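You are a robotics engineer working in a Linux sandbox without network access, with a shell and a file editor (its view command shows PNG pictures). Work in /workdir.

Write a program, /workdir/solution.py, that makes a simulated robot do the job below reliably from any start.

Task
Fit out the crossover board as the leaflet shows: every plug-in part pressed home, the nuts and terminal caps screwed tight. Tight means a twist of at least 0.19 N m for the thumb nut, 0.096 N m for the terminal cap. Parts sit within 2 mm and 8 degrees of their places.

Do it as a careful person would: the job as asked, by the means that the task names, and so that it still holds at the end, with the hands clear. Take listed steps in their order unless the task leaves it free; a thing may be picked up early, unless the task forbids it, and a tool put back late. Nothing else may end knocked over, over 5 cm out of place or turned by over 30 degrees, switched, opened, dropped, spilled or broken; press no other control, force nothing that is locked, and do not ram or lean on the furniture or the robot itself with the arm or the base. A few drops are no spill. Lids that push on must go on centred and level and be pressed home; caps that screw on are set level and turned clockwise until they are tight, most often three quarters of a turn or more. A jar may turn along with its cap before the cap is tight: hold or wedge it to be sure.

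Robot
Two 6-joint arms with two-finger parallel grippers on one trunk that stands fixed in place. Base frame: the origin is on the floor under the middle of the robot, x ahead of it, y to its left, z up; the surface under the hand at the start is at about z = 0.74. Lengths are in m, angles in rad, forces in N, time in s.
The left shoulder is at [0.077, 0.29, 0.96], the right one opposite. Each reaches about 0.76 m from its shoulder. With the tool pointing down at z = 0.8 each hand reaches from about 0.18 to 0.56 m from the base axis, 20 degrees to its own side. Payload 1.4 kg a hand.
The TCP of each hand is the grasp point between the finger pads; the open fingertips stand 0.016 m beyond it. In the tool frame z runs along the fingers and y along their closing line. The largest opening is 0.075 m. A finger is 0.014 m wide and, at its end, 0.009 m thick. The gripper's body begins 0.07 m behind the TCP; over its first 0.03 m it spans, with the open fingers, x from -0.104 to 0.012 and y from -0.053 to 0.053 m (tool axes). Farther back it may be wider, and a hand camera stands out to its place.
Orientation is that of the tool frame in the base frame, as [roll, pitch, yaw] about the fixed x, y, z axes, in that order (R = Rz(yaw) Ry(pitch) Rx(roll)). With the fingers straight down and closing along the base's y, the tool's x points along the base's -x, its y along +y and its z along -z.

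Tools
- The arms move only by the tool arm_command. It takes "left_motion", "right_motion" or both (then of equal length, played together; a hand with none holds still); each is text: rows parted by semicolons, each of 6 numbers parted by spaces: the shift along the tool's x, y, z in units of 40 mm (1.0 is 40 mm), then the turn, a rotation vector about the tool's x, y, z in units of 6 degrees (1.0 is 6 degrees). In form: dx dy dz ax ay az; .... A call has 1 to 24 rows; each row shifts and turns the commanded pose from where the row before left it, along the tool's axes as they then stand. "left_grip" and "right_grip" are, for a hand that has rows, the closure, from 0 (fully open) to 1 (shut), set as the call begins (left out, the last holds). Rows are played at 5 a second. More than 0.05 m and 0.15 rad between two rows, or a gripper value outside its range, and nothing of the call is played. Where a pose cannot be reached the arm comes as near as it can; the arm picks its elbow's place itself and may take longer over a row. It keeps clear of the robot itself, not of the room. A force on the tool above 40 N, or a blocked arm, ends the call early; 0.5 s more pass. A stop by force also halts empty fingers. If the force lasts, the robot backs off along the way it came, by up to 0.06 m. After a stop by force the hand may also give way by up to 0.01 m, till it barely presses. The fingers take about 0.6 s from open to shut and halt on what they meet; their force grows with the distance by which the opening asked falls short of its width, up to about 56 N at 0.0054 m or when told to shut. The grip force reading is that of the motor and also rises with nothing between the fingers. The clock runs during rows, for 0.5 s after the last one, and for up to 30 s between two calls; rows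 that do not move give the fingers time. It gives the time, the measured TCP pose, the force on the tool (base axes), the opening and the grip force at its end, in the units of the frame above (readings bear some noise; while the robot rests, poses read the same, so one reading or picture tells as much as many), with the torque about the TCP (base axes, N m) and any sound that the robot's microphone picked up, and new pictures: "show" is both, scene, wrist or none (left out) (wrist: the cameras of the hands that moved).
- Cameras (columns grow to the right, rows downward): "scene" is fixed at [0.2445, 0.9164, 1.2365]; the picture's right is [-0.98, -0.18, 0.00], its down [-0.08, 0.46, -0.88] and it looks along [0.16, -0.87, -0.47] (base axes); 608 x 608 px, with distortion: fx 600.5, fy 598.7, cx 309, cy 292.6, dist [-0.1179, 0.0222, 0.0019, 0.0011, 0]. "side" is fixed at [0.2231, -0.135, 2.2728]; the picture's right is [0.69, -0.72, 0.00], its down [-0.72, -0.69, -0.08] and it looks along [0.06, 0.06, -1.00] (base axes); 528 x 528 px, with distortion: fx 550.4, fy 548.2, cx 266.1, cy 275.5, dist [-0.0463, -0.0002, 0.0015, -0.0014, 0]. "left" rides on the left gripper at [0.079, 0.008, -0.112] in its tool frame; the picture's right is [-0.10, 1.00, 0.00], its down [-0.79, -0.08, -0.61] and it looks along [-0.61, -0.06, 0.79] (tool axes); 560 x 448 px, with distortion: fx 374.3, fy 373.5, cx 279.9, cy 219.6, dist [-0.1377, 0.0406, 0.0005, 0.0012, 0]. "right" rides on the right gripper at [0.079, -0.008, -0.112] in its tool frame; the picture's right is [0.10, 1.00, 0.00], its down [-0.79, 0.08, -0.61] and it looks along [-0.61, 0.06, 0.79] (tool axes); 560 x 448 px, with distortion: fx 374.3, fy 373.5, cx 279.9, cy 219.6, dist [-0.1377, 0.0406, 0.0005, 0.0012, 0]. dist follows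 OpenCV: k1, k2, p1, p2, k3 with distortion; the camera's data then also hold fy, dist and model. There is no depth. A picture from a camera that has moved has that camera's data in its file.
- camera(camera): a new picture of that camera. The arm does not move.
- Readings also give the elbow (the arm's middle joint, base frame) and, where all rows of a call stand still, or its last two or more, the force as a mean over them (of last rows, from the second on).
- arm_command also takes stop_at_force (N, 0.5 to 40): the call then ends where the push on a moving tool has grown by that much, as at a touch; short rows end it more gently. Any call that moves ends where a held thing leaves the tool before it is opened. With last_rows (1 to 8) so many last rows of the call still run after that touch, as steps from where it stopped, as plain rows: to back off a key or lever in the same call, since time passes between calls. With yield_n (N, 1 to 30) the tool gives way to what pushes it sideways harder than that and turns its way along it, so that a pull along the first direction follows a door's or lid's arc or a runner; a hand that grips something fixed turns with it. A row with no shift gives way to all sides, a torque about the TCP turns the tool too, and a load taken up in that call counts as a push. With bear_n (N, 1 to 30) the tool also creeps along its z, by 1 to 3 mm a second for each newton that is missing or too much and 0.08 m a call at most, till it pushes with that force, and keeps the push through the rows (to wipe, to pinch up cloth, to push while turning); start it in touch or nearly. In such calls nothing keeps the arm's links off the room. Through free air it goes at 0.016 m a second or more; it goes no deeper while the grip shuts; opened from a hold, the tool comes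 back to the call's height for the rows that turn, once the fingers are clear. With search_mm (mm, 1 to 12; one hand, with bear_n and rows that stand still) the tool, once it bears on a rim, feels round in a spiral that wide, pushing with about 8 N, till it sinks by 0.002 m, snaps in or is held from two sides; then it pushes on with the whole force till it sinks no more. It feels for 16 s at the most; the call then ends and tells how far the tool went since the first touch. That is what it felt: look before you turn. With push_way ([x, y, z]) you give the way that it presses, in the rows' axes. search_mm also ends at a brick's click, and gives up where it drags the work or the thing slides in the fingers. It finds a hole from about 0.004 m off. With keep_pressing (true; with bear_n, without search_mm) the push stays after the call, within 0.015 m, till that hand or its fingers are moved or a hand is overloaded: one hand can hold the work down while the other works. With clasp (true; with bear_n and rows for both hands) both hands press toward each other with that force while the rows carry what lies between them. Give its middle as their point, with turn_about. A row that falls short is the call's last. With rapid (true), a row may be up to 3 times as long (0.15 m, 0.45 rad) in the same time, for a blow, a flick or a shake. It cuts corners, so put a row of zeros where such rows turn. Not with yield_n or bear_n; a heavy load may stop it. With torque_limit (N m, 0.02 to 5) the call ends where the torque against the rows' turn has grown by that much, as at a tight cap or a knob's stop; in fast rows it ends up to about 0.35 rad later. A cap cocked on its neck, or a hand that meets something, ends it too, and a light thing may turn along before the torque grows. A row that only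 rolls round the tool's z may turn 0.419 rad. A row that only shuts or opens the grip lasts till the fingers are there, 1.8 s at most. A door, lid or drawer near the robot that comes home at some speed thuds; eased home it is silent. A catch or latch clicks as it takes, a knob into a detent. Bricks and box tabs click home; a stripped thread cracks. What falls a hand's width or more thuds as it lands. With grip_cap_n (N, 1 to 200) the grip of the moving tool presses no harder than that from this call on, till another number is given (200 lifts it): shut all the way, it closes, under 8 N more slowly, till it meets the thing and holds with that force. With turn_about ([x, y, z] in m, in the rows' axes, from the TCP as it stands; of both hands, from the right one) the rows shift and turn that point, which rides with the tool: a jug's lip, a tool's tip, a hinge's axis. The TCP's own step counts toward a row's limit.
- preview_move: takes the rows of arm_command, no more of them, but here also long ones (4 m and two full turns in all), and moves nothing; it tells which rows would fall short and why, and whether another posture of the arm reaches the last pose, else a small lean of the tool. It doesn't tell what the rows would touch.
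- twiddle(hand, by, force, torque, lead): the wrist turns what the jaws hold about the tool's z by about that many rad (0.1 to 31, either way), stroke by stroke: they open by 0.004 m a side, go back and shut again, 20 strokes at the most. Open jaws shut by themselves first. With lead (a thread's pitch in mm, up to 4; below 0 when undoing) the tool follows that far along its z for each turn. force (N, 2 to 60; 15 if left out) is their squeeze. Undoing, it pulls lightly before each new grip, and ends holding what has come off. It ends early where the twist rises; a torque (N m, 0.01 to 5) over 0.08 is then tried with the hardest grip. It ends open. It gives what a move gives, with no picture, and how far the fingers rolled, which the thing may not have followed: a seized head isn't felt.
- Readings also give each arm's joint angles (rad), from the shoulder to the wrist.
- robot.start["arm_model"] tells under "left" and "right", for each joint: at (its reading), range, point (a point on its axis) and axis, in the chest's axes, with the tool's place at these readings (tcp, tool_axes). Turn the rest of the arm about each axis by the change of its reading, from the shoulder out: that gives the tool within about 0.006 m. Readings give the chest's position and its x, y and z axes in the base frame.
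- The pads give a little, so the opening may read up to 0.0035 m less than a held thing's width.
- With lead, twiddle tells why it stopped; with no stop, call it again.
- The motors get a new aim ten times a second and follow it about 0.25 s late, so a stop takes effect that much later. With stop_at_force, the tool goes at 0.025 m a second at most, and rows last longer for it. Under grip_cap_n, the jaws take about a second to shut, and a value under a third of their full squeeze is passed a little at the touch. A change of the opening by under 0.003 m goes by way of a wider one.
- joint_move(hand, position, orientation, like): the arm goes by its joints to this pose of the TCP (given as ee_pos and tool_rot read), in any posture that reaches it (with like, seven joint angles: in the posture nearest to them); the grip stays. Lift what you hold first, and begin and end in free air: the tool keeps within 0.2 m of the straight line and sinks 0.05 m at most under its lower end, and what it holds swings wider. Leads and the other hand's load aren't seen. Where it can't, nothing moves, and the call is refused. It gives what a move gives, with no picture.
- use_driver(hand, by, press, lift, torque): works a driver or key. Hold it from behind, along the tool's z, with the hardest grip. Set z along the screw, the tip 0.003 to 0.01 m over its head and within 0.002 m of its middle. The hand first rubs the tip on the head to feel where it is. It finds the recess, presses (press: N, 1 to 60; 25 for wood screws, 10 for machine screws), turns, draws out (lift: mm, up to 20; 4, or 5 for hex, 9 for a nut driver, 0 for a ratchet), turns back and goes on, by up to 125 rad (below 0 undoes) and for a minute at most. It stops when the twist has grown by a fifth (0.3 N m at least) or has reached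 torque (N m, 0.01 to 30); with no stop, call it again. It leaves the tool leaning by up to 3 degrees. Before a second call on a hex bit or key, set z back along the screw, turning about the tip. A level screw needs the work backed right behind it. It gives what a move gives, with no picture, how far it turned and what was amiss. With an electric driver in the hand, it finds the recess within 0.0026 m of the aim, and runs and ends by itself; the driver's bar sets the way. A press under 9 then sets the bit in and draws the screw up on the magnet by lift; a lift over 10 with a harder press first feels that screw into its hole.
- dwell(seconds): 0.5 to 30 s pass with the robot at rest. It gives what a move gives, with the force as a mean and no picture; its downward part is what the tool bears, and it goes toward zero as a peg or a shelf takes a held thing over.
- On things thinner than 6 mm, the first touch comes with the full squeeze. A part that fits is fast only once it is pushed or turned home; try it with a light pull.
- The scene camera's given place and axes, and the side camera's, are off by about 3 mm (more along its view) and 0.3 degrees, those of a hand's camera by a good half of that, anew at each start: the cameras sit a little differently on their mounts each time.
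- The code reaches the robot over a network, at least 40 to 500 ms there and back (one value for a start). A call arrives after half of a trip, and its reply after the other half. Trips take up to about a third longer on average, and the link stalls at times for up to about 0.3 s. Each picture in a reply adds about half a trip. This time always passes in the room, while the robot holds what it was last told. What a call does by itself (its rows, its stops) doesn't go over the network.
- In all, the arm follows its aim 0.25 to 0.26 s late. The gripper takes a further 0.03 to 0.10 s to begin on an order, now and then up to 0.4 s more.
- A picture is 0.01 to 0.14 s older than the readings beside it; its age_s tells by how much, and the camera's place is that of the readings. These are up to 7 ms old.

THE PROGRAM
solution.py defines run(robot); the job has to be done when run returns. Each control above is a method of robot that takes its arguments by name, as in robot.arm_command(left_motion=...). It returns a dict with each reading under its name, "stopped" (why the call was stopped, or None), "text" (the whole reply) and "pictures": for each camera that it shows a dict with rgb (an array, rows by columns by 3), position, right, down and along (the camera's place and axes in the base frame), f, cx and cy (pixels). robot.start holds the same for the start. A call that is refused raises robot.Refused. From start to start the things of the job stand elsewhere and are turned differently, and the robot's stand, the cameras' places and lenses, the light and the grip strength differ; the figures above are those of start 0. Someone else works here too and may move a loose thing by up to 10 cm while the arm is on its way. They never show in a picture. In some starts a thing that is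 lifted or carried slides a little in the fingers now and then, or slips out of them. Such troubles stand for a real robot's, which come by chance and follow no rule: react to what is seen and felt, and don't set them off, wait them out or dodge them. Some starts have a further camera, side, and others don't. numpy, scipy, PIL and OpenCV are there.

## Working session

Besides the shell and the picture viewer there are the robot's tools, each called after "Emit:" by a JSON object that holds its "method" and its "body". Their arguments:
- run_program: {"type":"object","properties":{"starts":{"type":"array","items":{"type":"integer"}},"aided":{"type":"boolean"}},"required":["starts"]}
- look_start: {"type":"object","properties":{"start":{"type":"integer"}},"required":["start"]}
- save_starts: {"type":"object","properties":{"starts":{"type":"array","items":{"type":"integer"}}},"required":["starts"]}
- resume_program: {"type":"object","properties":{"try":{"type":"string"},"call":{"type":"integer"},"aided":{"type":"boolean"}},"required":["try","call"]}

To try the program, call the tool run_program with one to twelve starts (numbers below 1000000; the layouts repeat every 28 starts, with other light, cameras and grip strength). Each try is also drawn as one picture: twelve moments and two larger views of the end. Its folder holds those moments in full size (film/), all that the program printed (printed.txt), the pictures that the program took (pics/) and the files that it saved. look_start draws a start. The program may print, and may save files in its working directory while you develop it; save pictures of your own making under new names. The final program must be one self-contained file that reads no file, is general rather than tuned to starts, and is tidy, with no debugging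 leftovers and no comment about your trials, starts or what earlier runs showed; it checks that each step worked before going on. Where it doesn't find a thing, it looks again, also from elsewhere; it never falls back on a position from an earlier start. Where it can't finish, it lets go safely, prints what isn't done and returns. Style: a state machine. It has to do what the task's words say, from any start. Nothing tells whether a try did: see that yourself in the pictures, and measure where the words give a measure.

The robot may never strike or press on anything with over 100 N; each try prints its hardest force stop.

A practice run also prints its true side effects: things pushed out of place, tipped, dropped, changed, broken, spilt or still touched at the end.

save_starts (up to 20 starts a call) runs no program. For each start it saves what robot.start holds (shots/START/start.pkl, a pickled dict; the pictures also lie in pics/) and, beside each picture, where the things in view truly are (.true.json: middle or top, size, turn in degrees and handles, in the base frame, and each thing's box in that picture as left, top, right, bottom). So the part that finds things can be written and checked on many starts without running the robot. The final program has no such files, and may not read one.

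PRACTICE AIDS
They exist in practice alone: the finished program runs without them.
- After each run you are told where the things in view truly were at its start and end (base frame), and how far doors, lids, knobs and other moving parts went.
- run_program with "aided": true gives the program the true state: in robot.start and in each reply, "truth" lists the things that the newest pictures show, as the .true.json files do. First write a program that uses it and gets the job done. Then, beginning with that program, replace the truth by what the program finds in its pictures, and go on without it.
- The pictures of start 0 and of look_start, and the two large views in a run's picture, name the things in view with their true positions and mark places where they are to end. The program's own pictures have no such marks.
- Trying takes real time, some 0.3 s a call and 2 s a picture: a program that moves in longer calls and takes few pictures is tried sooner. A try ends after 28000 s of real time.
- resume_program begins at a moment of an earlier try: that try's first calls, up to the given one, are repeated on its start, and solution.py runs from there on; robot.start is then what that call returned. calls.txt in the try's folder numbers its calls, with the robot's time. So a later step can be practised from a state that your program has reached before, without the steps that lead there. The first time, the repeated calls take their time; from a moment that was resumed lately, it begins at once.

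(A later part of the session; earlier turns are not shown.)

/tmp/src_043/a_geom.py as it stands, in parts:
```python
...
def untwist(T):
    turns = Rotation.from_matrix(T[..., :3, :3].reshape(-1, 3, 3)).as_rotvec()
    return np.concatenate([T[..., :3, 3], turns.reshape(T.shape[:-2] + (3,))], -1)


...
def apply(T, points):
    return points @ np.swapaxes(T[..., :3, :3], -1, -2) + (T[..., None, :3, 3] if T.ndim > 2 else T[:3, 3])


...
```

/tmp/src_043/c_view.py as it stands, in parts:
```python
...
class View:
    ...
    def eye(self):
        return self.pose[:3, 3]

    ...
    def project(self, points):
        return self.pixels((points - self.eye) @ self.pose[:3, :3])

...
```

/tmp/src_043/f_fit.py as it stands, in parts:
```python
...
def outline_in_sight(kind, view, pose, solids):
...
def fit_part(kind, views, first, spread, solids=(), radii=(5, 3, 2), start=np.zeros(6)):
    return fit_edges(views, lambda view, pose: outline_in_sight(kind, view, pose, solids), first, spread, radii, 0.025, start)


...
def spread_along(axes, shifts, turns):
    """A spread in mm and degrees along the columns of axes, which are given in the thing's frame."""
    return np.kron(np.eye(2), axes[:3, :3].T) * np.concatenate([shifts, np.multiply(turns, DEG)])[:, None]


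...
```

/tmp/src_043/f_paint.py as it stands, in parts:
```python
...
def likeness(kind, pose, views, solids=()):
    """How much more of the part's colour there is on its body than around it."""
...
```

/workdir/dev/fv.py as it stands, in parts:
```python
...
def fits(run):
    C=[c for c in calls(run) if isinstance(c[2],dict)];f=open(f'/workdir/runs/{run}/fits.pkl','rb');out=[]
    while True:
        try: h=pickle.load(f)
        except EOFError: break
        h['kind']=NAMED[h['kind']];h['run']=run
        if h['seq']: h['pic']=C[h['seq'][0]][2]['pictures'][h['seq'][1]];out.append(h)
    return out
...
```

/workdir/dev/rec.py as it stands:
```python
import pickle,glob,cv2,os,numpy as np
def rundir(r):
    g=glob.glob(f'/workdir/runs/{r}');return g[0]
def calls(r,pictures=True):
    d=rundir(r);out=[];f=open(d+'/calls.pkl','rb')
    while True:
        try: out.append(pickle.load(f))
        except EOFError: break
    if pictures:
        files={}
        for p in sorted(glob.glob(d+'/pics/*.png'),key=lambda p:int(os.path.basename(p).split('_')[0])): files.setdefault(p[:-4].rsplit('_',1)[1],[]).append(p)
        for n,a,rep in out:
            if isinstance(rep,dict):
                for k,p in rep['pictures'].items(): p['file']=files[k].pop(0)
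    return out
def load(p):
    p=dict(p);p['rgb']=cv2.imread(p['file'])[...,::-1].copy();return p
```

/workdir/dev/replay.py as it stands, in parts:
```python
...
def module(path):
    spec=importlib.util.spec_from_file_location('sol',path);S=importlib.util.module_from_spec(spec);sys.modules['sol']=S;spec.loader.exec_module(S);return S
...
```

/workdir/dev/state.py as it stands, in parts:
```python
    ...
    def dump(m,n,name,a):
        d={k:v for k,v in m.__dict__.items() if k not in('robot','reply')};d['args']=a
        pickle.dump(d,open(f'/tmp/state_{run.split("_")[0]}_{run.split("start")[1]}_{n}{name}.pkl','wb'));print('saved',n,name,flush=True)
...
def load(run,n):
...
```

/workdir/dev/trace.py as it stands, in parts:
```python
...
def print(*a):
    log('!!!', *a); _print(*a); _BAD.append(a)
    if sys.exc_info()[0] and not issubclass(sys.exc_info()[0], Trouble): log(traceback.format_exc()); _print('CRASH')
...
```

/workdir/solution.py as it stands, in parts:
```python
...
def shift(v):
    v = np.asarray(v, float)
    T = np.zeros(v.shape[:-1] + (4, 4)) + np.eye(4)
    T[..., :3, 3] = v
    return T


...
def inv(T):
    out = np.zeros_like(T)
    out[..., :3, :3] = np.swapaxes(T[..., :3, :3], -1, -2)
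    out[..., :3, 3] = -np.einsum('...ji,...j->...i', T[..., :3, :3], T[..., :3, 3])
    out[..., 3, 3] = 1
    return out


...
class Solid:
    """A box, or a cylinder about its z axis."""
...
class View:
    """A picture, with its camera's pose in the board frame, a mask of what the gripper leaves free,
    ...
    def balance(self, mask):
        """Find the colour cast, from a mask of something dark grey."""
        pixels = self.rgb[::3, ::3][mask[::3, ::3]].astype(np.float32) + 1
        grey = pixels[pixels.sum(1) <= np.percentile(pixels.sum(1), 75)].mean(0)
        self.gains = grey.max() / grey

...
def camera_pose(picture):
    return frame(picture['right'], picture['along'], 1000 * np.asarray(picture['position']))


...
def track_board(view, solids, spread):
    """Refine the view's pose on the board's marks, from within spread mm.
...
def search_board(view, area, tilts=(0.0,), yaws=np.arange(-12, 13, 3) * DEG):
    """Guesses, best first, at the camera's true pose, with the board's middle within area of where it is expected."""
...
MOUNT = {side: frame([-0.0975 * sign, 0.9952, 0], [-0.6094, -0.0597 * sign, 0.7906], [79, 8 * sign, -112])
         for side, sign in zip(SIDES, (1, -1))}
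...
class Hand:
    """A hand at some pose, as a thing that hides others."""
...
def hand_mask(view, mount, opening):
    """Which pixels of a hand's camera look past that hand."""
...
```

View /workdir/dev/t.png

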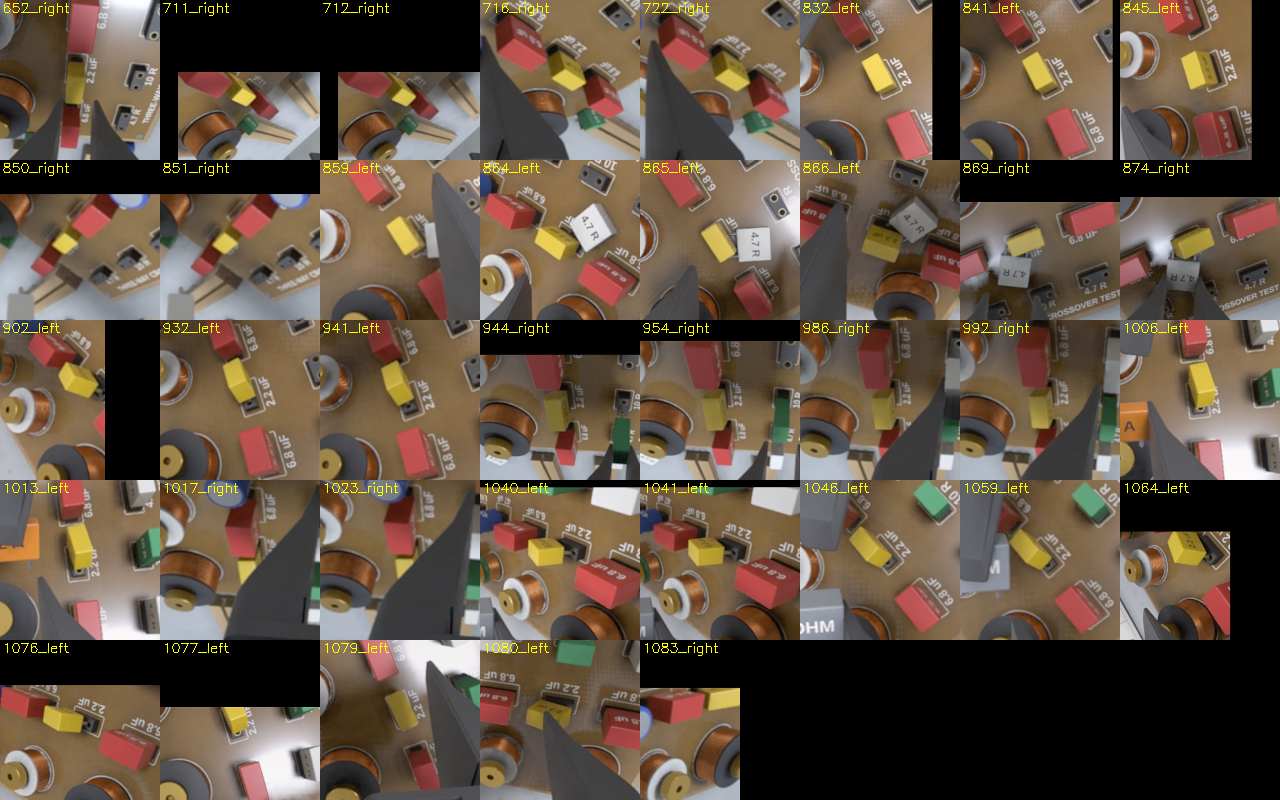

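```bash
cd /workdir && sed -n 296,392p solution.py; sed -n 477,506p solution.py; sed -n 1479,1552p solution.py; sed -n 1657,1698p solution.py
```

```text
            + [post(p.x, p.y, 11, p.z) for p in PLACES if p.kind in (RED_CAP, BLACK_CAP)])


# ----------------------------------------------------------------- pictures

class View:
    """A picture, with its camera's pose in the board frame, a mask of what the gripper leaves free,
    and the things that may stand in the way."""

    def __init__(self, picture, pose):
        self.rgb = np.ascontiguousarray(picture['rgb'])
        self.pose = pose
        self.focal = np.array([picture['f'], picture.get('fy', picture['f'])])
        self.centre = np.array([picture['cx'], picture['cy']])
        self.dist = np.array(picture.get('dist', np.zeros(5)), float)
        self.free = np.ones(self.rgb.shape[:2], np.uint8)
        self.hands, self.gains = [], np.ones(3, np.float32)

    @property
    @lru_cache(5)
    def light(self):
        return np.log(self.rgb.astype(np.float32) + 25)

    @property
    @lru_cache(5)
    def colours(self):
        """The picture without its camera's colour cast; what is overexposed stays white."""
        colours = self.rgb * self.gains
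        colours[colours.min(-1) > 254] = 255 * self.gains.mean()
        return colours

    def balance(self, mask):
        """Find the colour cast, from a mask of something dark grey."""
        pixels = self.rgb[::3, ::3][mask[::3, ::3]].astype(np.float32) + 1
        grey = pixels[pixels.sum(1) <= np.percentile(pixels.sum(1), 75)].mean(0)
        self.gains = grey.max() / grey

    @property
    def eye(self):
        return self.pose[:3, 3]

    def pixels(self, local):
        """Pixels of points in the camera's frame; points behind or far beside it land outside the picture."""
        depth = np.maximum(local[..., 2], 1e-3)
        x, y = local[..., 0] / depth, local[..., 1] / depth
        r2 = x * x + y * y
        k1, k2, p1, p2 = self.dist[:4]
        gain = 1 + np.minimum(r2, 1.5) * (k1 + k2 * np.minimum(r2, 1.5))
        uv = np.stack([x * gain + 2 * p1 * x * y + p2 * (r2 + 2 * x * x),
                       y * gain + 2 * p2 * x * y + p1 * (r2 + 2 * y * y)], -1)
        return np.where(r2[..., None] < 4, uv * self.focal + self.centre, -999.0)

    def project(self, points):
        return self.pixels((points - self.eye) @ self.pose[:3, :3])

    def rays(self, uv):
        uv = np.asarray(uv, float)
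        K = np.array([[self.focal[0], 0, self.centre[0]], [0, self.focal[1], self.centre[1]], [0, 0, 1]])
        flat = cv2.undistortPoints(uv.reshape(-1, 1, 2), K, self.dist).reshape(uv.shape)
        return unit(np.concatenate([flat, np.ones(uv.shape[:-1] + (1,))], -1)) @ self.pose[:3, :3].T

    def sees(self, uv):
        return sample(self.free, uv, cv2.INTER_NEAREST) > 0

    def in_sight(self, points, solids=()):
        """Whether the points lie in the picture, hidden neither by a hand nor by one of the solids."""
        uv = self.project(points)
        seen = np.all((uv > 4) & (uv < np.array(self.rgb.shape[1::-1]) - 5), -1)
        for thing in self.hands + list(solids):
            seen[seen] = ~thing.hides(self.eye, points[seen], 0.3)
        return seen

    def cover(self, balls):
        """Mask out what the balls (rows of x, y, z and radius) may hide."""
        local = (balls[:, :3] - self.eye) @ self.pose[:3, :3]
        for (u, v), depth, radius in zip(self.pixels(local), local[:, 2], balls[:, 3] + 10):
            if u > -900 and depth > radius:
                cv2.circle(self.free, (int(u), int(v)), int(self.focal[0] * radius / depth), 0, -1)

    def scale(self, point):
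        """Pixels per mm at a point."""
        return self.focal[0] / norm(point - self.eye)


def sample(image, uv, how=cv2.INTER_LINEAR):
    flat = uv.reshape(-1, 2).astype(np.float32)
    rows = np.zeros((len(flat) // 512 + 1) * 512 * 2, np.float32).reshape(-1, 2)
    rows[:len(flat)] = flat
    out = cv2.remap(image, rows.reshape(-1, 512, 2), None, how)
    return out.reshape((-1,) + image.shape[2:])[:len(flat)].reshape(uv.shape[:-1] + image.shape[2:])


def camera_pose(picture):
    return frame(picture['right'], picture['along'], 1000 * np.asarray(picture['position']))


def stroke(a, b, count=6):
def track_board(view, solids, spread):
    """Refine the view's pose on the board's marks, from within spread mm.

    Returns the pose, its information matrix (for a twist in the camera's frame), and how many marks fit of how many; or None."""
    first = view.pose
    pivot = shift([0, 0, 150])
    prior = np.diag(1 / np.array([spread] * 3 + [spread / 200] * 3) ** 2)
    steps = np.vstack([np.zeros(6), np.diag([0.1] * 3 + [0.001] * 3)])
    state, result = np.zeros(6), None
    radii = [r for r in (12, 8, 5) if r <= 2.5 * spread + 2] + [3, 2]
    for radius in radii:
        matches = match_marks(view, solids, radius)
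        if matches is None or matches[3].sum() < 10:
            result = None
            break
        points, across, target = (column[matches[3]] for column in matches[:3])
        for width in np.geomspace(radius / 2, max(radius / 8, 0.4), 4):
            poses = first @ pivot @ twist(state + steps) @ inv(pivot)
            error = (view.pixels(apply(inv(poses), points)) * across).sum(-1) - target
            J = (error[1:] - error[0]).T / steps[1:].diagonal()
            weight = 1 / (1 + (error[0] / width) ** 2) ** 2 / 0.4 ** 2
            information = J.T @ (J * weight[:, None])
            state = state - np.linalg.solve(information + prior, J.T @ (weight * error[0]) + prior @ state)
        view.pose = first @ pivot @ twist(state) @ inv(pivot)
        good = np.sum(np.abs(error[0]) < 0.7)
        result = (view.pose, information, good, len(matches[3])) if good >= max(10, 0.45 * len(matches[3])) else None
    view.pose = first
    return result


    def view(self, arm, picture):
        view = View(picture, arm.pose @ arm.mount)
        view.free = hand_mask(view, arm.mount, arm.opening + 2 * bool(arm.load))
        view.balance(view.free == 0)
        view.cover(np.vstack([arm.links(arm.joints)[:6], self.other(arm).balls(self.other(arm).joints)]))
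        view.hands = [each.hand for each in self.arms]
        return view

    def learn(self, arm, view, solids):
        """Look for the board in a fresh view; where it shows, improve the calibration and the view's pose."""
        calibration, side = self.calibration, arm.side
        if view.sees(view.project(PRINT_LINES[:, 2])).sum() < 14:
            return False
        found = track_board(view, solids, np.clip(2 * calibration.doubt(side, arm.joints), 1.5, 8))
        if found is None:
            found = track_board(view, solids, 8)
            if found is None or found[2] < max(35, 0.85 * found[3]):
                return False
        pose, information = found[:2]
        calibration.add(side, arm.joints, arm.sense, pose, information)
        calibration.fit(1)
        expected = calibration.camera(side, arm.joints, arm.sense) @ PIVOT
        gain = np.linalg.solve(information + np.linalg.inv(3 * calibration.MISFIT), information)
        view.pose = expected @ twist(gain @ untwist(inv(expected) @ pose @ PIVOT)) @ inv(PIVOT)
        arm.trim = inv(calibration.tool(side, arm.joints, arm.sense)) @ view.pose @ inv(arm.mount)
        view.hands = [each.hand for each in self.arms]
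        return True


# ------------------------------------------------------- moving about the bench

PARKED = {side: inverse(inv(ARM_BASE[side]) @ downward([310, 445 * sign, 1000], 0.3 * sign, 0.25))
          for side, sign in zip(SIDES, (1, -1))}
TRAVEL_GAP = 14.0
BENT = 0.8  # An elbow that is straighter than this follows its aim badly.


class NoWay(Trouble):
    """The arms cannot get to where they are wanted."""


class Part:
    """A part, with its pose on the bench or in a hand.

    The score tells how well pictures bear the pose out. Rough means that only its whereabouts are known, sure that
    its kind is, oriented that its top is, and steady that its seat in the fingers is."""

    def __init__(self, kind, pose, score=0.0, rough=False):
        self.kind, self.pose, self.score, self.rough = kind, pose, score, rough
        self.sure = self.oriented = self.steady = False
        self.in_hand = self.place = None
        self.failures = self.moves = 0

    @property
    def upright(self):
        return self.pose[2, 2] > 0.9

    @property
    def on_board(self):
        return bool(np.all(np.abs(self.pose[:2, 3]) < BOARD[1].half[:2]))

    @property
    def solids(self):
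        kind = self.kind
        if self.rough:
            return [Solid(shift(self.pose[:3, 3]), [norm(kind.half[1:]) + 3] * 2 + [kind.half.max() + 5], True)]
        body = Solid(self.pose, kind.half, kind.round)
        if not kind.pitch or self.place:
            return [body]
        pins = self.pose @ shift([0, 0, -kind.half[2] - PIN_LENGTH / 2])
        return [body, Solid(pins, [1, kind.pitch / 2 + 1, PIN_LENGTH / 2])]


class Mover(Rig):
    def picture(self, camera, reply=None):
        """The camera's picture in the reply, or else a new one."""
        return (reply or {}).get('pictures', {}).get(camera) or self.robot.camera(camera=camera)['pictures'][camera]

    def look(self, arm, reply=None):
        view = self.view(arm, self.picture(arm.side, reply))
        carried = [Solid(each.pose @ each.load.in_hand, each.load.kind.half + 2, each.load.kind.round)
                   for each in self.arms if each.load]
        self.learn(arm, view, self.things() + carried + [self.other(arm).hand] * self.are_close())
        return view

    def are_close(self):
        return bool(norm(self.arms[0].pose[:3, 3] - self.arms[1].pose[:3, 3]) < 330)

    def viewpoints(self, arm, target, distances=(180, 240), elevations=(55, 88), apart_from=(), aims=(2, 19), count=1):
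        """Joint angles at which the hand's camera has the target ahead of its fingers, the nearest first."""
        draw = lambda low, high: self.random.uniform(low, high, 3000)
        bearing = turn(2, draw(-np.pi, np.pi)) @ turn(1, (90 + draw(*elevations)) * DEG)
        cameras = (shift(target) @ bearing @ shift(-draw(*distances)[:, None] * EZ) @ turn(2, draw(-np.pi, np.pi))
                   @ turn(0, -draw(*aims) * DEG))
        joints = self.calibration.joints(arm.side, cameras @ inv(arm.mount))
        cost = norm((joints - arm.joints) * [2, 2, 1.5, 1, 1, 0.7]) + 0.004 * norm(cameras[:, :3, 3] - target)
        cost += 2 * np.maximum(0.6 + (cameras @ inv(arm.mount))[:, 2, 2], 0) + 8 * np.maximum(BENT - joints[:, 2], 0)
        for view in apart_from:
            cost += 6 * np.maximum(0.55 - norm(unit(view.eye - target) + bearing[:, :3, 2]), 0)
        order = np.flatnonzero(arm.can_take(joints, 0.06 if self.calibration.sightings[arm.side] else 0.3))
        order, found = order[np.argsort(cost[order])], []
        for batch in (order[:8], order[8:80]):
            if len(batch) and len(found) < count:
                found += list(joints[batch[self.room(arm, joints[batch], None if arm.load else OPEN) > 20]])
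        return found[:count]

    def look_from(self, arm, joints):
        return self.look(arm, self.go_alone(arm, joints, None if arm.load else OPEN))

    def go_alone(self, arm, joints, opening=None):
        """Take an arm to joint angles and a picture from there, with the other arm out of the way."""
        idle = self.other(arm)
        goals = {arm: joints} | ({idle: PARKED[idle.side]} if np.abs(idle.joints - PARKED[idle.side]).max() > 0.1 else {})
        return self.travel(goals, {arm: opening} if opening else {}, show='wrist' if len(goals) == 1 else 'none')
```

```bash
cd /workdir && cat dev/harness.py | head -60; cat dev/build.py; ls runs | awk -F_ '{print $1}' | sort | uniq -c | tail -15 | tr '\n' ';'; ls runs/040_start*/calls.pkl | head -3; grep -h "seen" runs/040_start*/log.txt 2>/dev/null | head -5; ls runs/040_start* | head -12
```

```text
import pickle
import time
import traceback
import sys
import numpy as np
np.set_printoptions(precision=2, suppress=True, linewidth=200)
LOGF = [None]


def log(*a):
    if LOGF[0] is None:
        LOGF[0] = open('log.txt', 'w')
    LOGF[0].write(' '.join(map(str, a)) + '\n'); LOGF[0].flush()


class Recorder:
    """Passes calls on to the robot and records them (pictures lie in pics/)."""

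    def __init__(self, robot):
        self._robot = robot
        self.start = robot.start
        self.Refused = robot.Refused
        self.count = 0
        self.last = robot.start
        self._file = open('calls.pkl', 'wb')
        self._save('start', {}, robot.start)

    def _save(self, name, args, reply):
        if isinstance(reply, dict):
            reply = dict(reply)
            reply['pictures'] = {k: {a: b for a, b in p.items() if a != 'rgb'} for k, p in reply.get('pictures', {}).items()}
        pickle.dump((name, args, reply), self._file)
        self._file.flush()

    def __getattr__(self, name):
        def call(**args):
            try:
                reply = getattr(self._robot, name)(**args)
            except self._robot.Refused as e:
                self._save(name, args, 'REFUSED ' + str(e))
                log('REFUSED', name, e)
                raise
            self.count += 1
            for side, picture in reply.get('pictures', {}).items(): picture['seq'] = (self.count, side)
            self.last = reply
            self._save(name, args, reply)
            return reply
        return call
import sys,re,glob,os
os.chdir('/workdir')
files=sorted(glob.glob('src/[a-z]_*.py'))
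args=sys.argv[1:]
upto=[a for a in args if len(a)==1]
if upto: files=[f for f in files if f[4]<=upto[0]]
extra=[a for a in args if len(a)>1]
parts=[];imports=[]
head=open('src/head.txt').read() if os.path.exists('src/head.txt') else ''
for f in files+extra:
    body=[]
    for line in open(f).read().splitlines():
        if re.match(r'from ([a-z]_\w+|harness) import \*',line): continue
        if re.match(r'(import|from) ',line):
            if line not in imports: imports.append(line)
            continue
        body.append(line)
    parts.append('\n'.join(body).strip('\n'))
merged={}
for l in imports:
    m=re.match(r'from (\S+) import (.*)',l)
    if m: merged.setdefault(m[1],set()).update(m[2].split(', '))
imports=[l for l in imports if l.startswith('import')]+[f"from {k} import {', '.join(sorted(v))}" for k,v in merged.items()]
std=[l for l in imports if not re.search('numpy|cv2|scipy',l)];ext=[l for l in imports if l not in std]
key=lambda l:(l.startswith('from'),l)
open('solution.py','w').write(head+'\n'.join(sorted(std,key=key))+'\n\n'+'\n'.join(sorted(ext,key=key))+'\n\n'+'\n\n\n'.join(parts)+'\n')
compile(open('solution.py').read(),'solution.py','exec')
print(len(open('solution.py').read().splitlines()),'lines')
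      6 032;      7 033;      6 034;      8 035;     12 036;     12 037;     10 038;     12 039;     12 040;      4 041;      3 042;     12 043;      1 044;      1 045;     12 046;runs/040_start151/calls.pkl
runs/040_start152/calls.pkl
runs/040_start153/calls.pkl
    seen large  True 1 0.78 0.88 [-0.1, 0.0, -0.3] h 0.0 TRUE [0.4, -0.2, -0.1] yaw 63 tilt 0 vs 0
    seen medium True 1 0.82 0.62 [-0.2, -0.4, 0.8] h 0.0 TRUE [-0.1, -1.5, -0.1] yaw 71 tilt 0 vs 0
    seen small  True 1 0.76 0.81 [-0.3, -0.6, -0.1] h 0.0 TRUE [-1.4, -1.6, -0.0] yaw -33 tilt 0 vs 0
    seen thumb  True 1 0.8 0.6 [0.0, 0.1, 0.6] h 5.0 TRUE [-0.0, -0.5, 0.5] yaw 11 tilt 0 vs 0
    seen thumb  True 1 0.79 0.87 [-0.0, 0.2, 0.2] h 0.0 TRUE [-0.4, -0.4, -0.4] yaw 78 tilt 0 vs 0
runs/040_start151:
calls.pkl
calls.txt
film
film.png
fits.pkl
log.txt
pics
printed.txt
solution.py

runs/040_start152:
```

```bash
cd /workdir && sed -n 518,557p solution.py; sed -n 2113,2140p solution.py; sed -n 1018,1022p solution.py; sed -n 1133,1152p solution.py; sed -n 738,767p solution.py; sed -n 2223,2316p solution.py
```

```text
def search_board(view, area, tilts=(0.0,), yaws=np.arange(-12, 13, 3) * DEG):
    """Guesses, best first, at the camera's true pose, with the board's middle within area of where it is expected."""
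    step = 3.0
    sketch, corner = board_sketch(step)
    x, y = np.meshgrid(np.arange(corner[0] - area, 125 + area, step), np.arange(corner[1] - area, 280 + area, step),
                       indexing='ij')
    grid = np.stack([x, y, 0 * x], -1)
    sketch = cv2.GaussianBlur(sketch, (0, 0), 1.0)
    light = np.log(view.colours + 15)
    pivot = tuple(-corner[::-1] / step)
    guesses = []
    for tilt in tilts:
        pose = view.pose @ turn(0, tilt)
        uv = view.pixels(apply(inv(pose), grid))
        seen = view.sees(uv).astype(np.float32)
        top = sample(light, uv)
        brown = np.clip(top[..., 0] - top[..., 2] - 0.1, 0, 0.4) / 0.4
        brown = cv2.GaussianBlur((brown - 0.4) * seen, (0, 0), 1.0)
        grey = top.mean(-1)
        surround = cv2.GaussianBlur(grey * seen, (0, 0), 4) / (cv2.GaussianBlur(seen, (0, 0), 4) + 1e-3)
        detail = cv2.GaussianBlur(np.clip(grey - surround, -0.5, 0.5) * seen, (0, 0), 0.7)
        for yaw in yaws:
            turned = cv2.warpAffine(sketch, cv2.getRotationMatrix2D(pivot, yaw / DEG, 1), sketch.shape[1::-1])
            score = cv2.matchTemplate(np.dstack([brown, detail]), (turned - np.float32([0.5, 0])) * np.float32([1, 25]),
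                                      cv2.TM_CCORR)
            i, j = np.unravel_index(np.argmax(score), score.shape)
            board = shift([i * step - area, j * step - area, 0]) @ turn(2, yaw)
            guesses.append((score[i, j], inv(board) @ pose))
    return [pose for _, pose in sorted(guesses, key=lambda guess: -guess[0])]


# ------------------------------------------------------- finding the leaflet
# Leaflet frame: origin in the middle of its lower edge, y along that edge, z up the sheet, x into it.

LEAFLET_SLANT = 29.5 * DEG
LEAFLET_PANELS = [(140, 225, 55, 30, 2), (3, 212, 43, 23, 1), (-135, 212, 43, 23, 1),
                  (139, 127, 46, 25, 1), (0, 127, 46, 25, 1), (-160, 128, 45, 26, 1),
                  (153, 42, 52, 28, 1), (-2, 45, 56, 31, 2), (-142, 43, 54, 34, 2)]


    def spot_board(self):
        """Expect the board where the scene camera shows it."""
        picture = self.picture('scene')
        view = View(picture, self.calibration.arms['base'] @ camera_pose(picture))
        self.calibration.expect_board((camera_pose(picture) @ inv(search_board(view, 220)[0]))[:2, 3])

    def lock_on(self, arm):
        """Search views from high above for the board, each aimed where the last one suggests that it is, and take it
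        as the arm's first sighting."""
        calibration, views, target = self.calibration, [], np.zeros(3)
        for attempt in range(8):
            for joints in self.viewpoints(arm, target, (300, 350), (55, 85), views, (8, 16)):
                views.append(self.view(arm, self.picture(arm.side, self.go_alone(arm, joints))))
                view, fits = views[-1], []
                area = min(3 * calibration.doubt(arm.side, arm.joints), 130 + 30 * attempt)
                guesses = search_board(view, area, np.array([-5, -2.5, 0, 2.5, 5]) * DEG)
                target = (view.pose @ inv(guesses[0]))[:3, 3] * [1, 1, 0]
                for view.pose in guesses[:4]:
                    fits.append(track_board(view, FITTINGS, 8) or (None, None, 0))
                view.pose, information, good = max(fits, key=lambda fit: fit[2])[:3]
                if good >= 40:
                    calibration.add(arm.side, arm.joints, arm.sense, view.pose, information)
                    calibration.fit(4)
                    return view
                view.pose = arm.pose @ arm.mount
        raise Trouble('the board is not to be found')

    def calibrate(self, arm, count):
def spread_along(axes, shifts, turns):
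    """A spread in mm and degrees along the columns of axes, which are given in the thing's frame."""
    return np.kron(np.eye(2), axes[:3, :3].T) * np.concatenate([shifts, np.multiply(turns, DEG)])[:, None]


def likeness(kind, pose, views, solids=()):
    """How much more of the part's colour there is on its body than around it."""
    corners = part_outline(kind, np.zeros(3))[0][:, 2]
    inside, outside = [], []
    for view in views:
        uv = view.project(apply(pose, corners))
        if np.any(uv < -900):
            continue
        hull, middle = cv2.convexHull(uv.astype(np.float32))[:, 0], uv.mean(0)
        rim = (hull + np.linspace(0, 0.75, 4)[:, None, None] * (np.roll(hull, 1, 0) - hull)).reshape(-1, 2) - middle
        rings = ([0.3 * rim, 0.55 * rim, 0.8 * rim], [rim + 4 * view.scale(pose[:3, 3]) * unit(rim)])
        for shares, ring in zip((inside, outside), rings):
            points = view.eye + view.rays(middle + np.vstack(ring)) * (norm(view.eye - pose[:3, 3]) - 5)
            points = points[view.in_sight(points, solids)]
            shares += list(own_colour(kind, paint(view, points)))
    return np.sum(inside) / (len(inside) + 10) - 0.7 * np.sum(outside) / (len(outside) + 10)


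# --------------------------------------------------------------- free space

class Hand:
    """A hand at some pose, as a thing that hides others."""

    def __init__(self, pose, opening):
        self.pose, self.opening = pose, opening

    def hides(self, eye, points, margin=0.0):
        back = inv(self.pose)
        eye, points = apply(back, eye), apply(back, points)
        steps = np.cumsum(np.geomspace(1, 6, 45))
        along = np.minimum(steps, norm(eye - points)[..., None] - 30)
        way = points[..., None, :] + unit(eye - points)[..., None, :] * along[..., None]
        hidden = np.any(wedge_distance(way, self.opening + 2) < margin + 0.6, -1)
        return hidden | np.any([solid.hides(eye, points, margin) for solid in HAND_BODY], 0)


def hand_mask(view, mount, opening):
    """Which pixels of a hand's camera look past that hand."""
    rings = [[(x, opening / 2 + y, z) for x in (FINGER_FRONT, back) for y in (0, outer)]
             for z, back, outer in zip(FINGER_Z, FINGER_BACK, FINGER_OUTER)]
    pieces = [np.array(a + b) * [1, sign, 1] for a, b in zip(rings, rings[1:]) for sign in (1, -1)]
    pieces += [np.array([(x, y + step, z) for x in (7, -60) for step in (0, 15) for z in (-62, -95)], float)
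               for y in range(-45, 45, 15)]
    covered = np.zeros(view.rgb.shape[:2], np.uint8)
    for piece in pieces:
        uv = view.pixels(apply(inv(mount), piece))
        cv2.fillConvexPoly(covered, cv2.convexHull(uv[uv[:, 0] > -900].round().astype(np.int32)), 1)
    return 1 - cv2.dilate(covered, cv2.getStructuringElement(cv2.MORPH_ELLIPSE, (9, 9)))


    def loose(self):
        return [part for part in self.parts if not part.place and part.in_hand is None]

    def missing(self, kind):
        return max(sum(place.kind is kind for place in PLACES) - sum(part.kind is kind for part in self.parts), 0)

    def is_taken(self, part):
        """Whether something else is known to be where the part seems to lie, or it has twice been looked for there in vain."""
        middle, lying = part.pose[:3, 3], [each for each in self.parts if each.in_hand is None]
        core = place_balls(part.pose, part_balls(part.kind) * [0.55, 0.55, 0.55, 0])
        return (gaps(core, [each.solids[0] for each in lying if not each.rough]) < -1
                or any(norm(each.pose[:2, 3] - middle[:2]) < max(16, each.kind.half[0]) for each in lying)
                or sum(kind is part.kind and norm(spot - middle) < 12 for kind, spot in self.mistaken) > 1)

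    def is_printed(self, pose, support):
        """Whether a poor fit lies so close to the leaflet that it may be one of its pictures."""
        return support < 0.68 and gaps(np.append(pose[:3, 3], 0)[None], self.backdrop[1:]) < 14

    def sight(self, kind, spot, clarity, views, count):
        """The part near the spot, if it is there, as the best two of the count nearest views show it."""
        ring, solids = spot + norm(kind.half) * np.array([EX, EY, -EX, -EY]), BOARD + RAILS + self.things()
        merits = [view.sees(view.project(ring)).mean() ** 2 * view.scale(spot) * unit(view.eye - spot)[2] ** 2 for view in views]
        fits = []
        for view in [views[k] for k in np.argsort(merits)[::-1][:count] if merits[k] > 0.2]:
            pose, support = self.fit_resting(kind, [view], spot, 13 if kind is LOAD else max(9, 0.8 * kind.half[0]), solids, 2)
            fits.append((support, likeness(kind, pose, [view], solids), pose, view))
        if not fits:
            return None
        fits = sorted(fits, key=lambda fit: -fit[0] - fit[1])[:2]
        support, colour = np.mean([fit[:2] for fit in fits], 0)
        part = Part(kind, max(fits, key=lambda fit: fit[0])[2], support + colour + clarity, support < 0.64)
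        self.orient(part, [fit[3] for fit in fits], solids)
        likely = support > 0.3 and colour > (0.05 if kind is LOAD else 0.15) and support + colour > 0.62
        return part if likely and not self.is_printed(part.pose, support) else None

    @staticmethod
    def fit_resting(kind, views, spot, reach, solids, count):
        """The best fit to the views of a part that rests on the table, the board or a rail, and its support."""
        x, y = spot[:2]
        edge = gaps(np.array([[x, y, -1, 0]]), BOARD + RAILS)
        levels = [TABLE] * bool(edge > -0.5 or max(abs(x) - 90, abs(y) - 145) > 0) + [0] * bool(edge < reach)
        poses = np.concatenate([resting_poses(kind, x, y, level) for level in levels])
        moves = square_grid(reach, 1.5, (-1.5, 1.5) if len(views) > 1 else (0,))
        scores = outline_scores(kind, views, poses, moves, solids)
        if not kind.pitch:
            scores *= 0.85 + 0.15 * poses[:, 2, 2:3]
        fits = [fit_part(kind, views, pose, spread_along(inv(pose), [5, 5, 2], [1, 1, 8]), solids, (4, 3, 2))[:2]
                for pose in best_few(poses, moves, scores, count)]
        return max(fits, key=lambda fit: fit[1])

    @staticmethod
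    def fit_leaning(kind, views, spot, solids):
        """The best fit to the views of a part in any attitude, and its support."""
        poses, moves = leaning_poses(kind, spot), square_grid(10, 2, np.arange(-8, 15, 2))
        fits = [fit_part(kind, views, pose, spread_along(np.eye(4), [4] * 3, [10] * 3), solids, (6, 4, 3, 2))[:2]
                for pose in best_few(poses, moves, outline_scores(kind, views, poses, moves, solids, 1.0), 10)]
        corners = np.c_[body_edges(kind)[0][:, -1], np.zeros(len(body_edges(kind)[0]))]
        sunk = [-gaps(place_balls(pose, corners), [TABLE_TOP] + BOARD + RAILS) for pose, _ in fits]
        return max(((pose, support - 0.04 * max(depth - 2, 0)) for (pose, support), depth in zip(fits, sunk)), key=lambda fit: fit[1])

    @staticmethod
    def orient(part, views, solids):
        """Turn the part's pose so that it has its top where the views show it; a coil is the same either way up."""
        kind, poses = part.kind, part.pose @ turnings(part.kind)
        evidence = poses[:, 2, 2] if kind in COILS else top_evidence(kind, views, poses, solids)
        part.pose = poses[np.argmax(evidence + 1.5 * bool(kind.torque) * (poses[:, 2, 2] > 0.9))]
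        part.oriented = kind in COILS or (kind is not CAN and lead_of_best(evidence, poses) > 4)
        if kind.torque:
            part.pose = fit_part(kind, views, part.pose, spread_along(np.eye(4), [1.5] * 3, [0.5] * 3), solids)[0]

    def measure(self, part, views, leaning):
        """Fit a loose part, or one that looks like it, to close views; tell whether they bear it out."""
        spot, fits = part.pose[:3, 3], []
        solids = BOARD + RAILS + [solid for solid in self.things(part) if solid.distance(spot) > 2]
        twins = {place.kind for place in PLACES if place.kind is LOOKALIKES.get(part.kind) and not (part.sure or self.filled(place))}
        for kind in [part.kind, *twins]:
            pose, support = self.fit_resting(kind, views, spot, 12, solids, 5)
            if leaning:
                other, better = self.fit_leaning(kind, views, spot, solids)
                pose, support = (other, better) if better > support + 0.04 else (pose, support)
            fits.append((support, kind, pose))
        support, kind, pose = max(fits, key=lambda fit: fit[0] + 0.03 * (fit[1] is part.kind))
        colour = likeness(kind, pose, views, solids)
        dull = kind is LOAD or (kind.colour not in HUES and support > 0.68)
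        least = 0.0 if kind in (CEMENT, LOAD) and support > 0.6 else 0.11 if dull else 0.25
        if support < 0.42 or colour < least or self.is_printed(pose, support):
            return False
        part.kind, part.pose, part.score, part.rough = kind, pose, support + colour + 1, support < 0.68 and not leaning
        part.sure = support > 0.68
        self.orient(part, views, solids)
        return True

    def filled(self, place):
        return next((part for part in self.parts if part.place is place), None)
```

```bash
cd /workdir && cp solution.py /tmp/solution_046.py && cp -r src /tmp/src_046 && cat > dev/revset.py <<'E'
"""The last pictures of runs, as views in the board frame: python dev/revset.py 046 043 ..."""
import sys,glob,os,json,cv2,pickle,numpy as np
sys.path.insert(0,'/workdir/dev')
from replay import module
S=module('/tmp/solution_046.py')
def picture(p):
    c=json.load(open(p[:-3]+'json'));c['rgb']=cv2.imread(p)[...,::-1].copy();return c
def build(p,pose,S=S):
    side='left' if 'left' in os.path.basename(p) else 'right'
    v=S.View(picture(p),pose);v.free=S.hand_mask(v,S.MOUNT[side],S.OPEN);v.balance(v.free==0)
    v.hands=[S.Hand(pose@S.inv(S.MOUNT[side]),S.OPEN)];v.file=p
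    return v
SOL=[S.Solid(pl.pose,pl.kind.half,pl.kind.round) for pl in S.PLACES]
def locate(p,origin,area):
    v=build(p,S.shift(-np.array(origin))@S.camera_pose(picture(p)));fits=[]
    for v.pose in S.search_board(v,area,np.array([-5,-2.5,0,2.5,5])*S.DEG)[:4]:
        fits.append(S.track_board(v,SOL,8) or (None,None,0))
    pose,_,good=max(fits,key=lambda f:f[2])[:3]
    return pose,good
if __name__=='__main__':
  for d in sorted(d for a in sys.argv[1:] for d in glob.glob(f'/workdir/runs/{a}*')):
    P=[p for p in sorted(glob.glob(d+'/pics/*.png'),key=lambda p:int(os.path.basename(p).split('_')[0])) if 'left' in os.path.basename(p) or 'right' in os.path.basename(p)][-6:]
    sc=picture(d+'/pics/000_scene.png');v=S.View(sc,S.shift([-425,-20,-756])@S.camera_pose(sc))
    o=(S.camera_pose(sc)@S.inv(S.search_board(v,220)[0]))[:3,3];o[2]=756
    out=[(p,*locate(p,o,45)) for p in P]
    print(d.split('/')[-1],o.round(),[g for _,_,g in out],flush=True)
    pickle.dump(out,open('/tmp/rev_'+d.split('/')[-1]+'.pkl','wb'))
E
export OMP_NUM_THREADS=1; time python dev/revset.py 046_start181; (python dev/revset.py 046 > /tmp/a.txt &  python dev/revset.py 043 >/tmp/b.txt; wait); cat /tmp/a.txt /tmp/b.txt
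```

```text
046_start181 [397.  22. 756.] [np.int64(27), np.int64(14), 0, np.int64(44), np.int64(26), 0]
046_start176 [451. -32. 756.] [0, np.int64(14), 0, np.int64(30), np.int64(21), np.int64(14)]
046_start177 [352.  64. 756.] [np.int64(38), 0, np.int64(32), np.int64(36), np.int64(27), 0]
046_start178 [352. 115. 756.] [np.int64(42), np.int64(29), np.int64(37), np.int64(37), np.int64(22), np.int64(27)]
046_start179 [403. -26. 756.] [0, np.int64(24), np.int64(37), np.int64(16), np.int64(15), 0]
046_start180 [400. -41. 756.] [0, np.int64(21), np.int64(33), np.int64(40), np.int64(23), 0]
046_start181 [397.  22. 756.] [np.int64(27), np.int64(14), 0, np.int64(44), np.int64(26), 0]
046_start182 [346.  25. 756.] [np.int64(40), np.int64(40), np.int64(23), np.int64(33), np.int64(15), np.int64(16)]
046_start183 [400.  64. 756.] [np.int64(27), 0, 0, np.int64(33), np.int64(32), np.int64(18)]
046_start184 [463.  97. 756.] [np.int64(29), 0, 0, np.int64(29), 0, np.int64(23)]
046_start185 [463. -38. 756.] [np.int64(34), np.int64(32), np.int64(37), 0, 0, np.int64(16)]
046_start186 [505.  67. 756.] [np.int64(29), 0, 0, np.int64(28), np.int64(12), np.int64(29)]
046_start187 [406.  67. 756.] [np.int64(38), np.int64(25), 0, np.int64(33), np.int64(23), np.int64(14)]
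043_start164 [400.  28. 756.] [np.int64(33), 0, 0, np.int64(34), np.int64(26), 0]
043_start165 [409.  76. 756.] [0, np.int64(23), 0, 0, 0, 0]
043_start166 [346. -38. 756.] [np.int64(15), np.int64(17), np.int64(39), np.int64(32), 0, np.int64(38)]
043_start167 [454.  16. 756.] [np.int64(28), 0, np.int64(32), np.int64(32), np.int64(19), 0]
043_start168 [397. -29. 756.] [np.int64(30), np.int64(17), 0, np.int64(29), 0, np.int64(16)]
043_start169 [448.  22. 756.] [np.int64(35), np.int64(27), np.int64(31), np.int64(34), np.int64(32), 0]
043_start170 [508. -14. 756.] [np.int64(30), np.int64(16), np.int64(36), np.int64(13), np.int64(22), np.int64(16)]
043_start171 [397. -32. 756.] [np.int64(39), np.int64(36), np.int64(31), np.int64(32), np.int64(22), np.int64(28)]
043_start172 [454. -71. 756.] [np.int64(39), np.int64(29), np.int64(37), np.int64(38), np.int64(14), np.int64(30)]
043_start173 [457. -86. 756.] [np.int64(28), np.int64(18), np.int64(35), np.int64(30), np.int64(20), 0]
043_start174 [394. -77. 756.] [np.int64(28), 0, np.int64(36), 0, 0, np.int64(30)]
043_start175 [502.  22. 756.] [np.int64(25), np.int64(21), 0, np.int64(35), np.int64(23), 0]
real	0m1.521s
user	0m1.365s
sys	0m0.080s
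```

```bash
cd /workdir && grep -h "^end" runs/040_start*/log.txt | head -3; cat > dev/t161.py <<'E'
import sys,pickle;sys.path.insert(0,'dev')
from revset import *
R=pickle.load(open('/tmp/rev_046_start181.pkl','rb'))
V=[build(p,pose) for p,pose,g in R if pose is not None]
pl=[p for p in S.PLACES if p.kind is S.BOX][0]
solids=S.BOARD+[s for s,q in zip(SOL,S.PLACES) if q is not pl]
ims=[]
for views in (V[:2],V[:1],V[1:2],V[2:3]):
    pose,s,_=S.fit_part(pl.kind,views,pl.pose,S.spread_along(np.eye(4),[1,1,3],[1,1,2]),solids)
    print([os.path.basename(v.file) for v in views],round(s,2),S.untwist(S.inv(pl.pose)@pose).round(2),round(S.likeness(pl.kind,pose,views,solids),2))
for v in V[:3]:
    im=cv2.resize(v.rgb[...,::-1],None,fx=3,fy=3,interpolation=cv2.INTER_CUBIC)
    st,seen=S.outline_in_sight(pl.kind,v,pl.pose,solids)
    for u,w in v.project(S.apply(pl.pose,st))[seen]: cv2.circle(im,(int(3*u+1),int(3*w+1)),2,(255,0,0),-1)
    u,w=(3*v.project(pl.pose[:3,3])).astype(int)
    ims.append(cv2.warpAffine(im,np.float32([[1,0,200-u],[0,1,200-w]]),(400,400)))
cv2.imwrite('dev/t.png',np.hstack(ims))
E
python dev/t161.py
```

```text
end 817 1999.7 74.258637073 340 MB
end 798 2208.7 99.432689036 502 MB
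end 933 2509.0 110.871252368 505 MB
['1076_left.png', '1077_left.png'] 0.51 [ 0.56 -0.42  0.44 -0.    0.   -0.01] 0.7
['1076_left.png'] 0.44 [ 0.15 -0.09  1.53  0.   -0.   -0.  ] 0.64
['1077_left.png'] 0.47 [ 0.53 -0.37 -0.61  0.    0.01 -0.01] 0.75
['1080_left.png'] 0.57 [ 0.14 -0.64 -0.96 -0.   -0.   -0.01] 0.16
```

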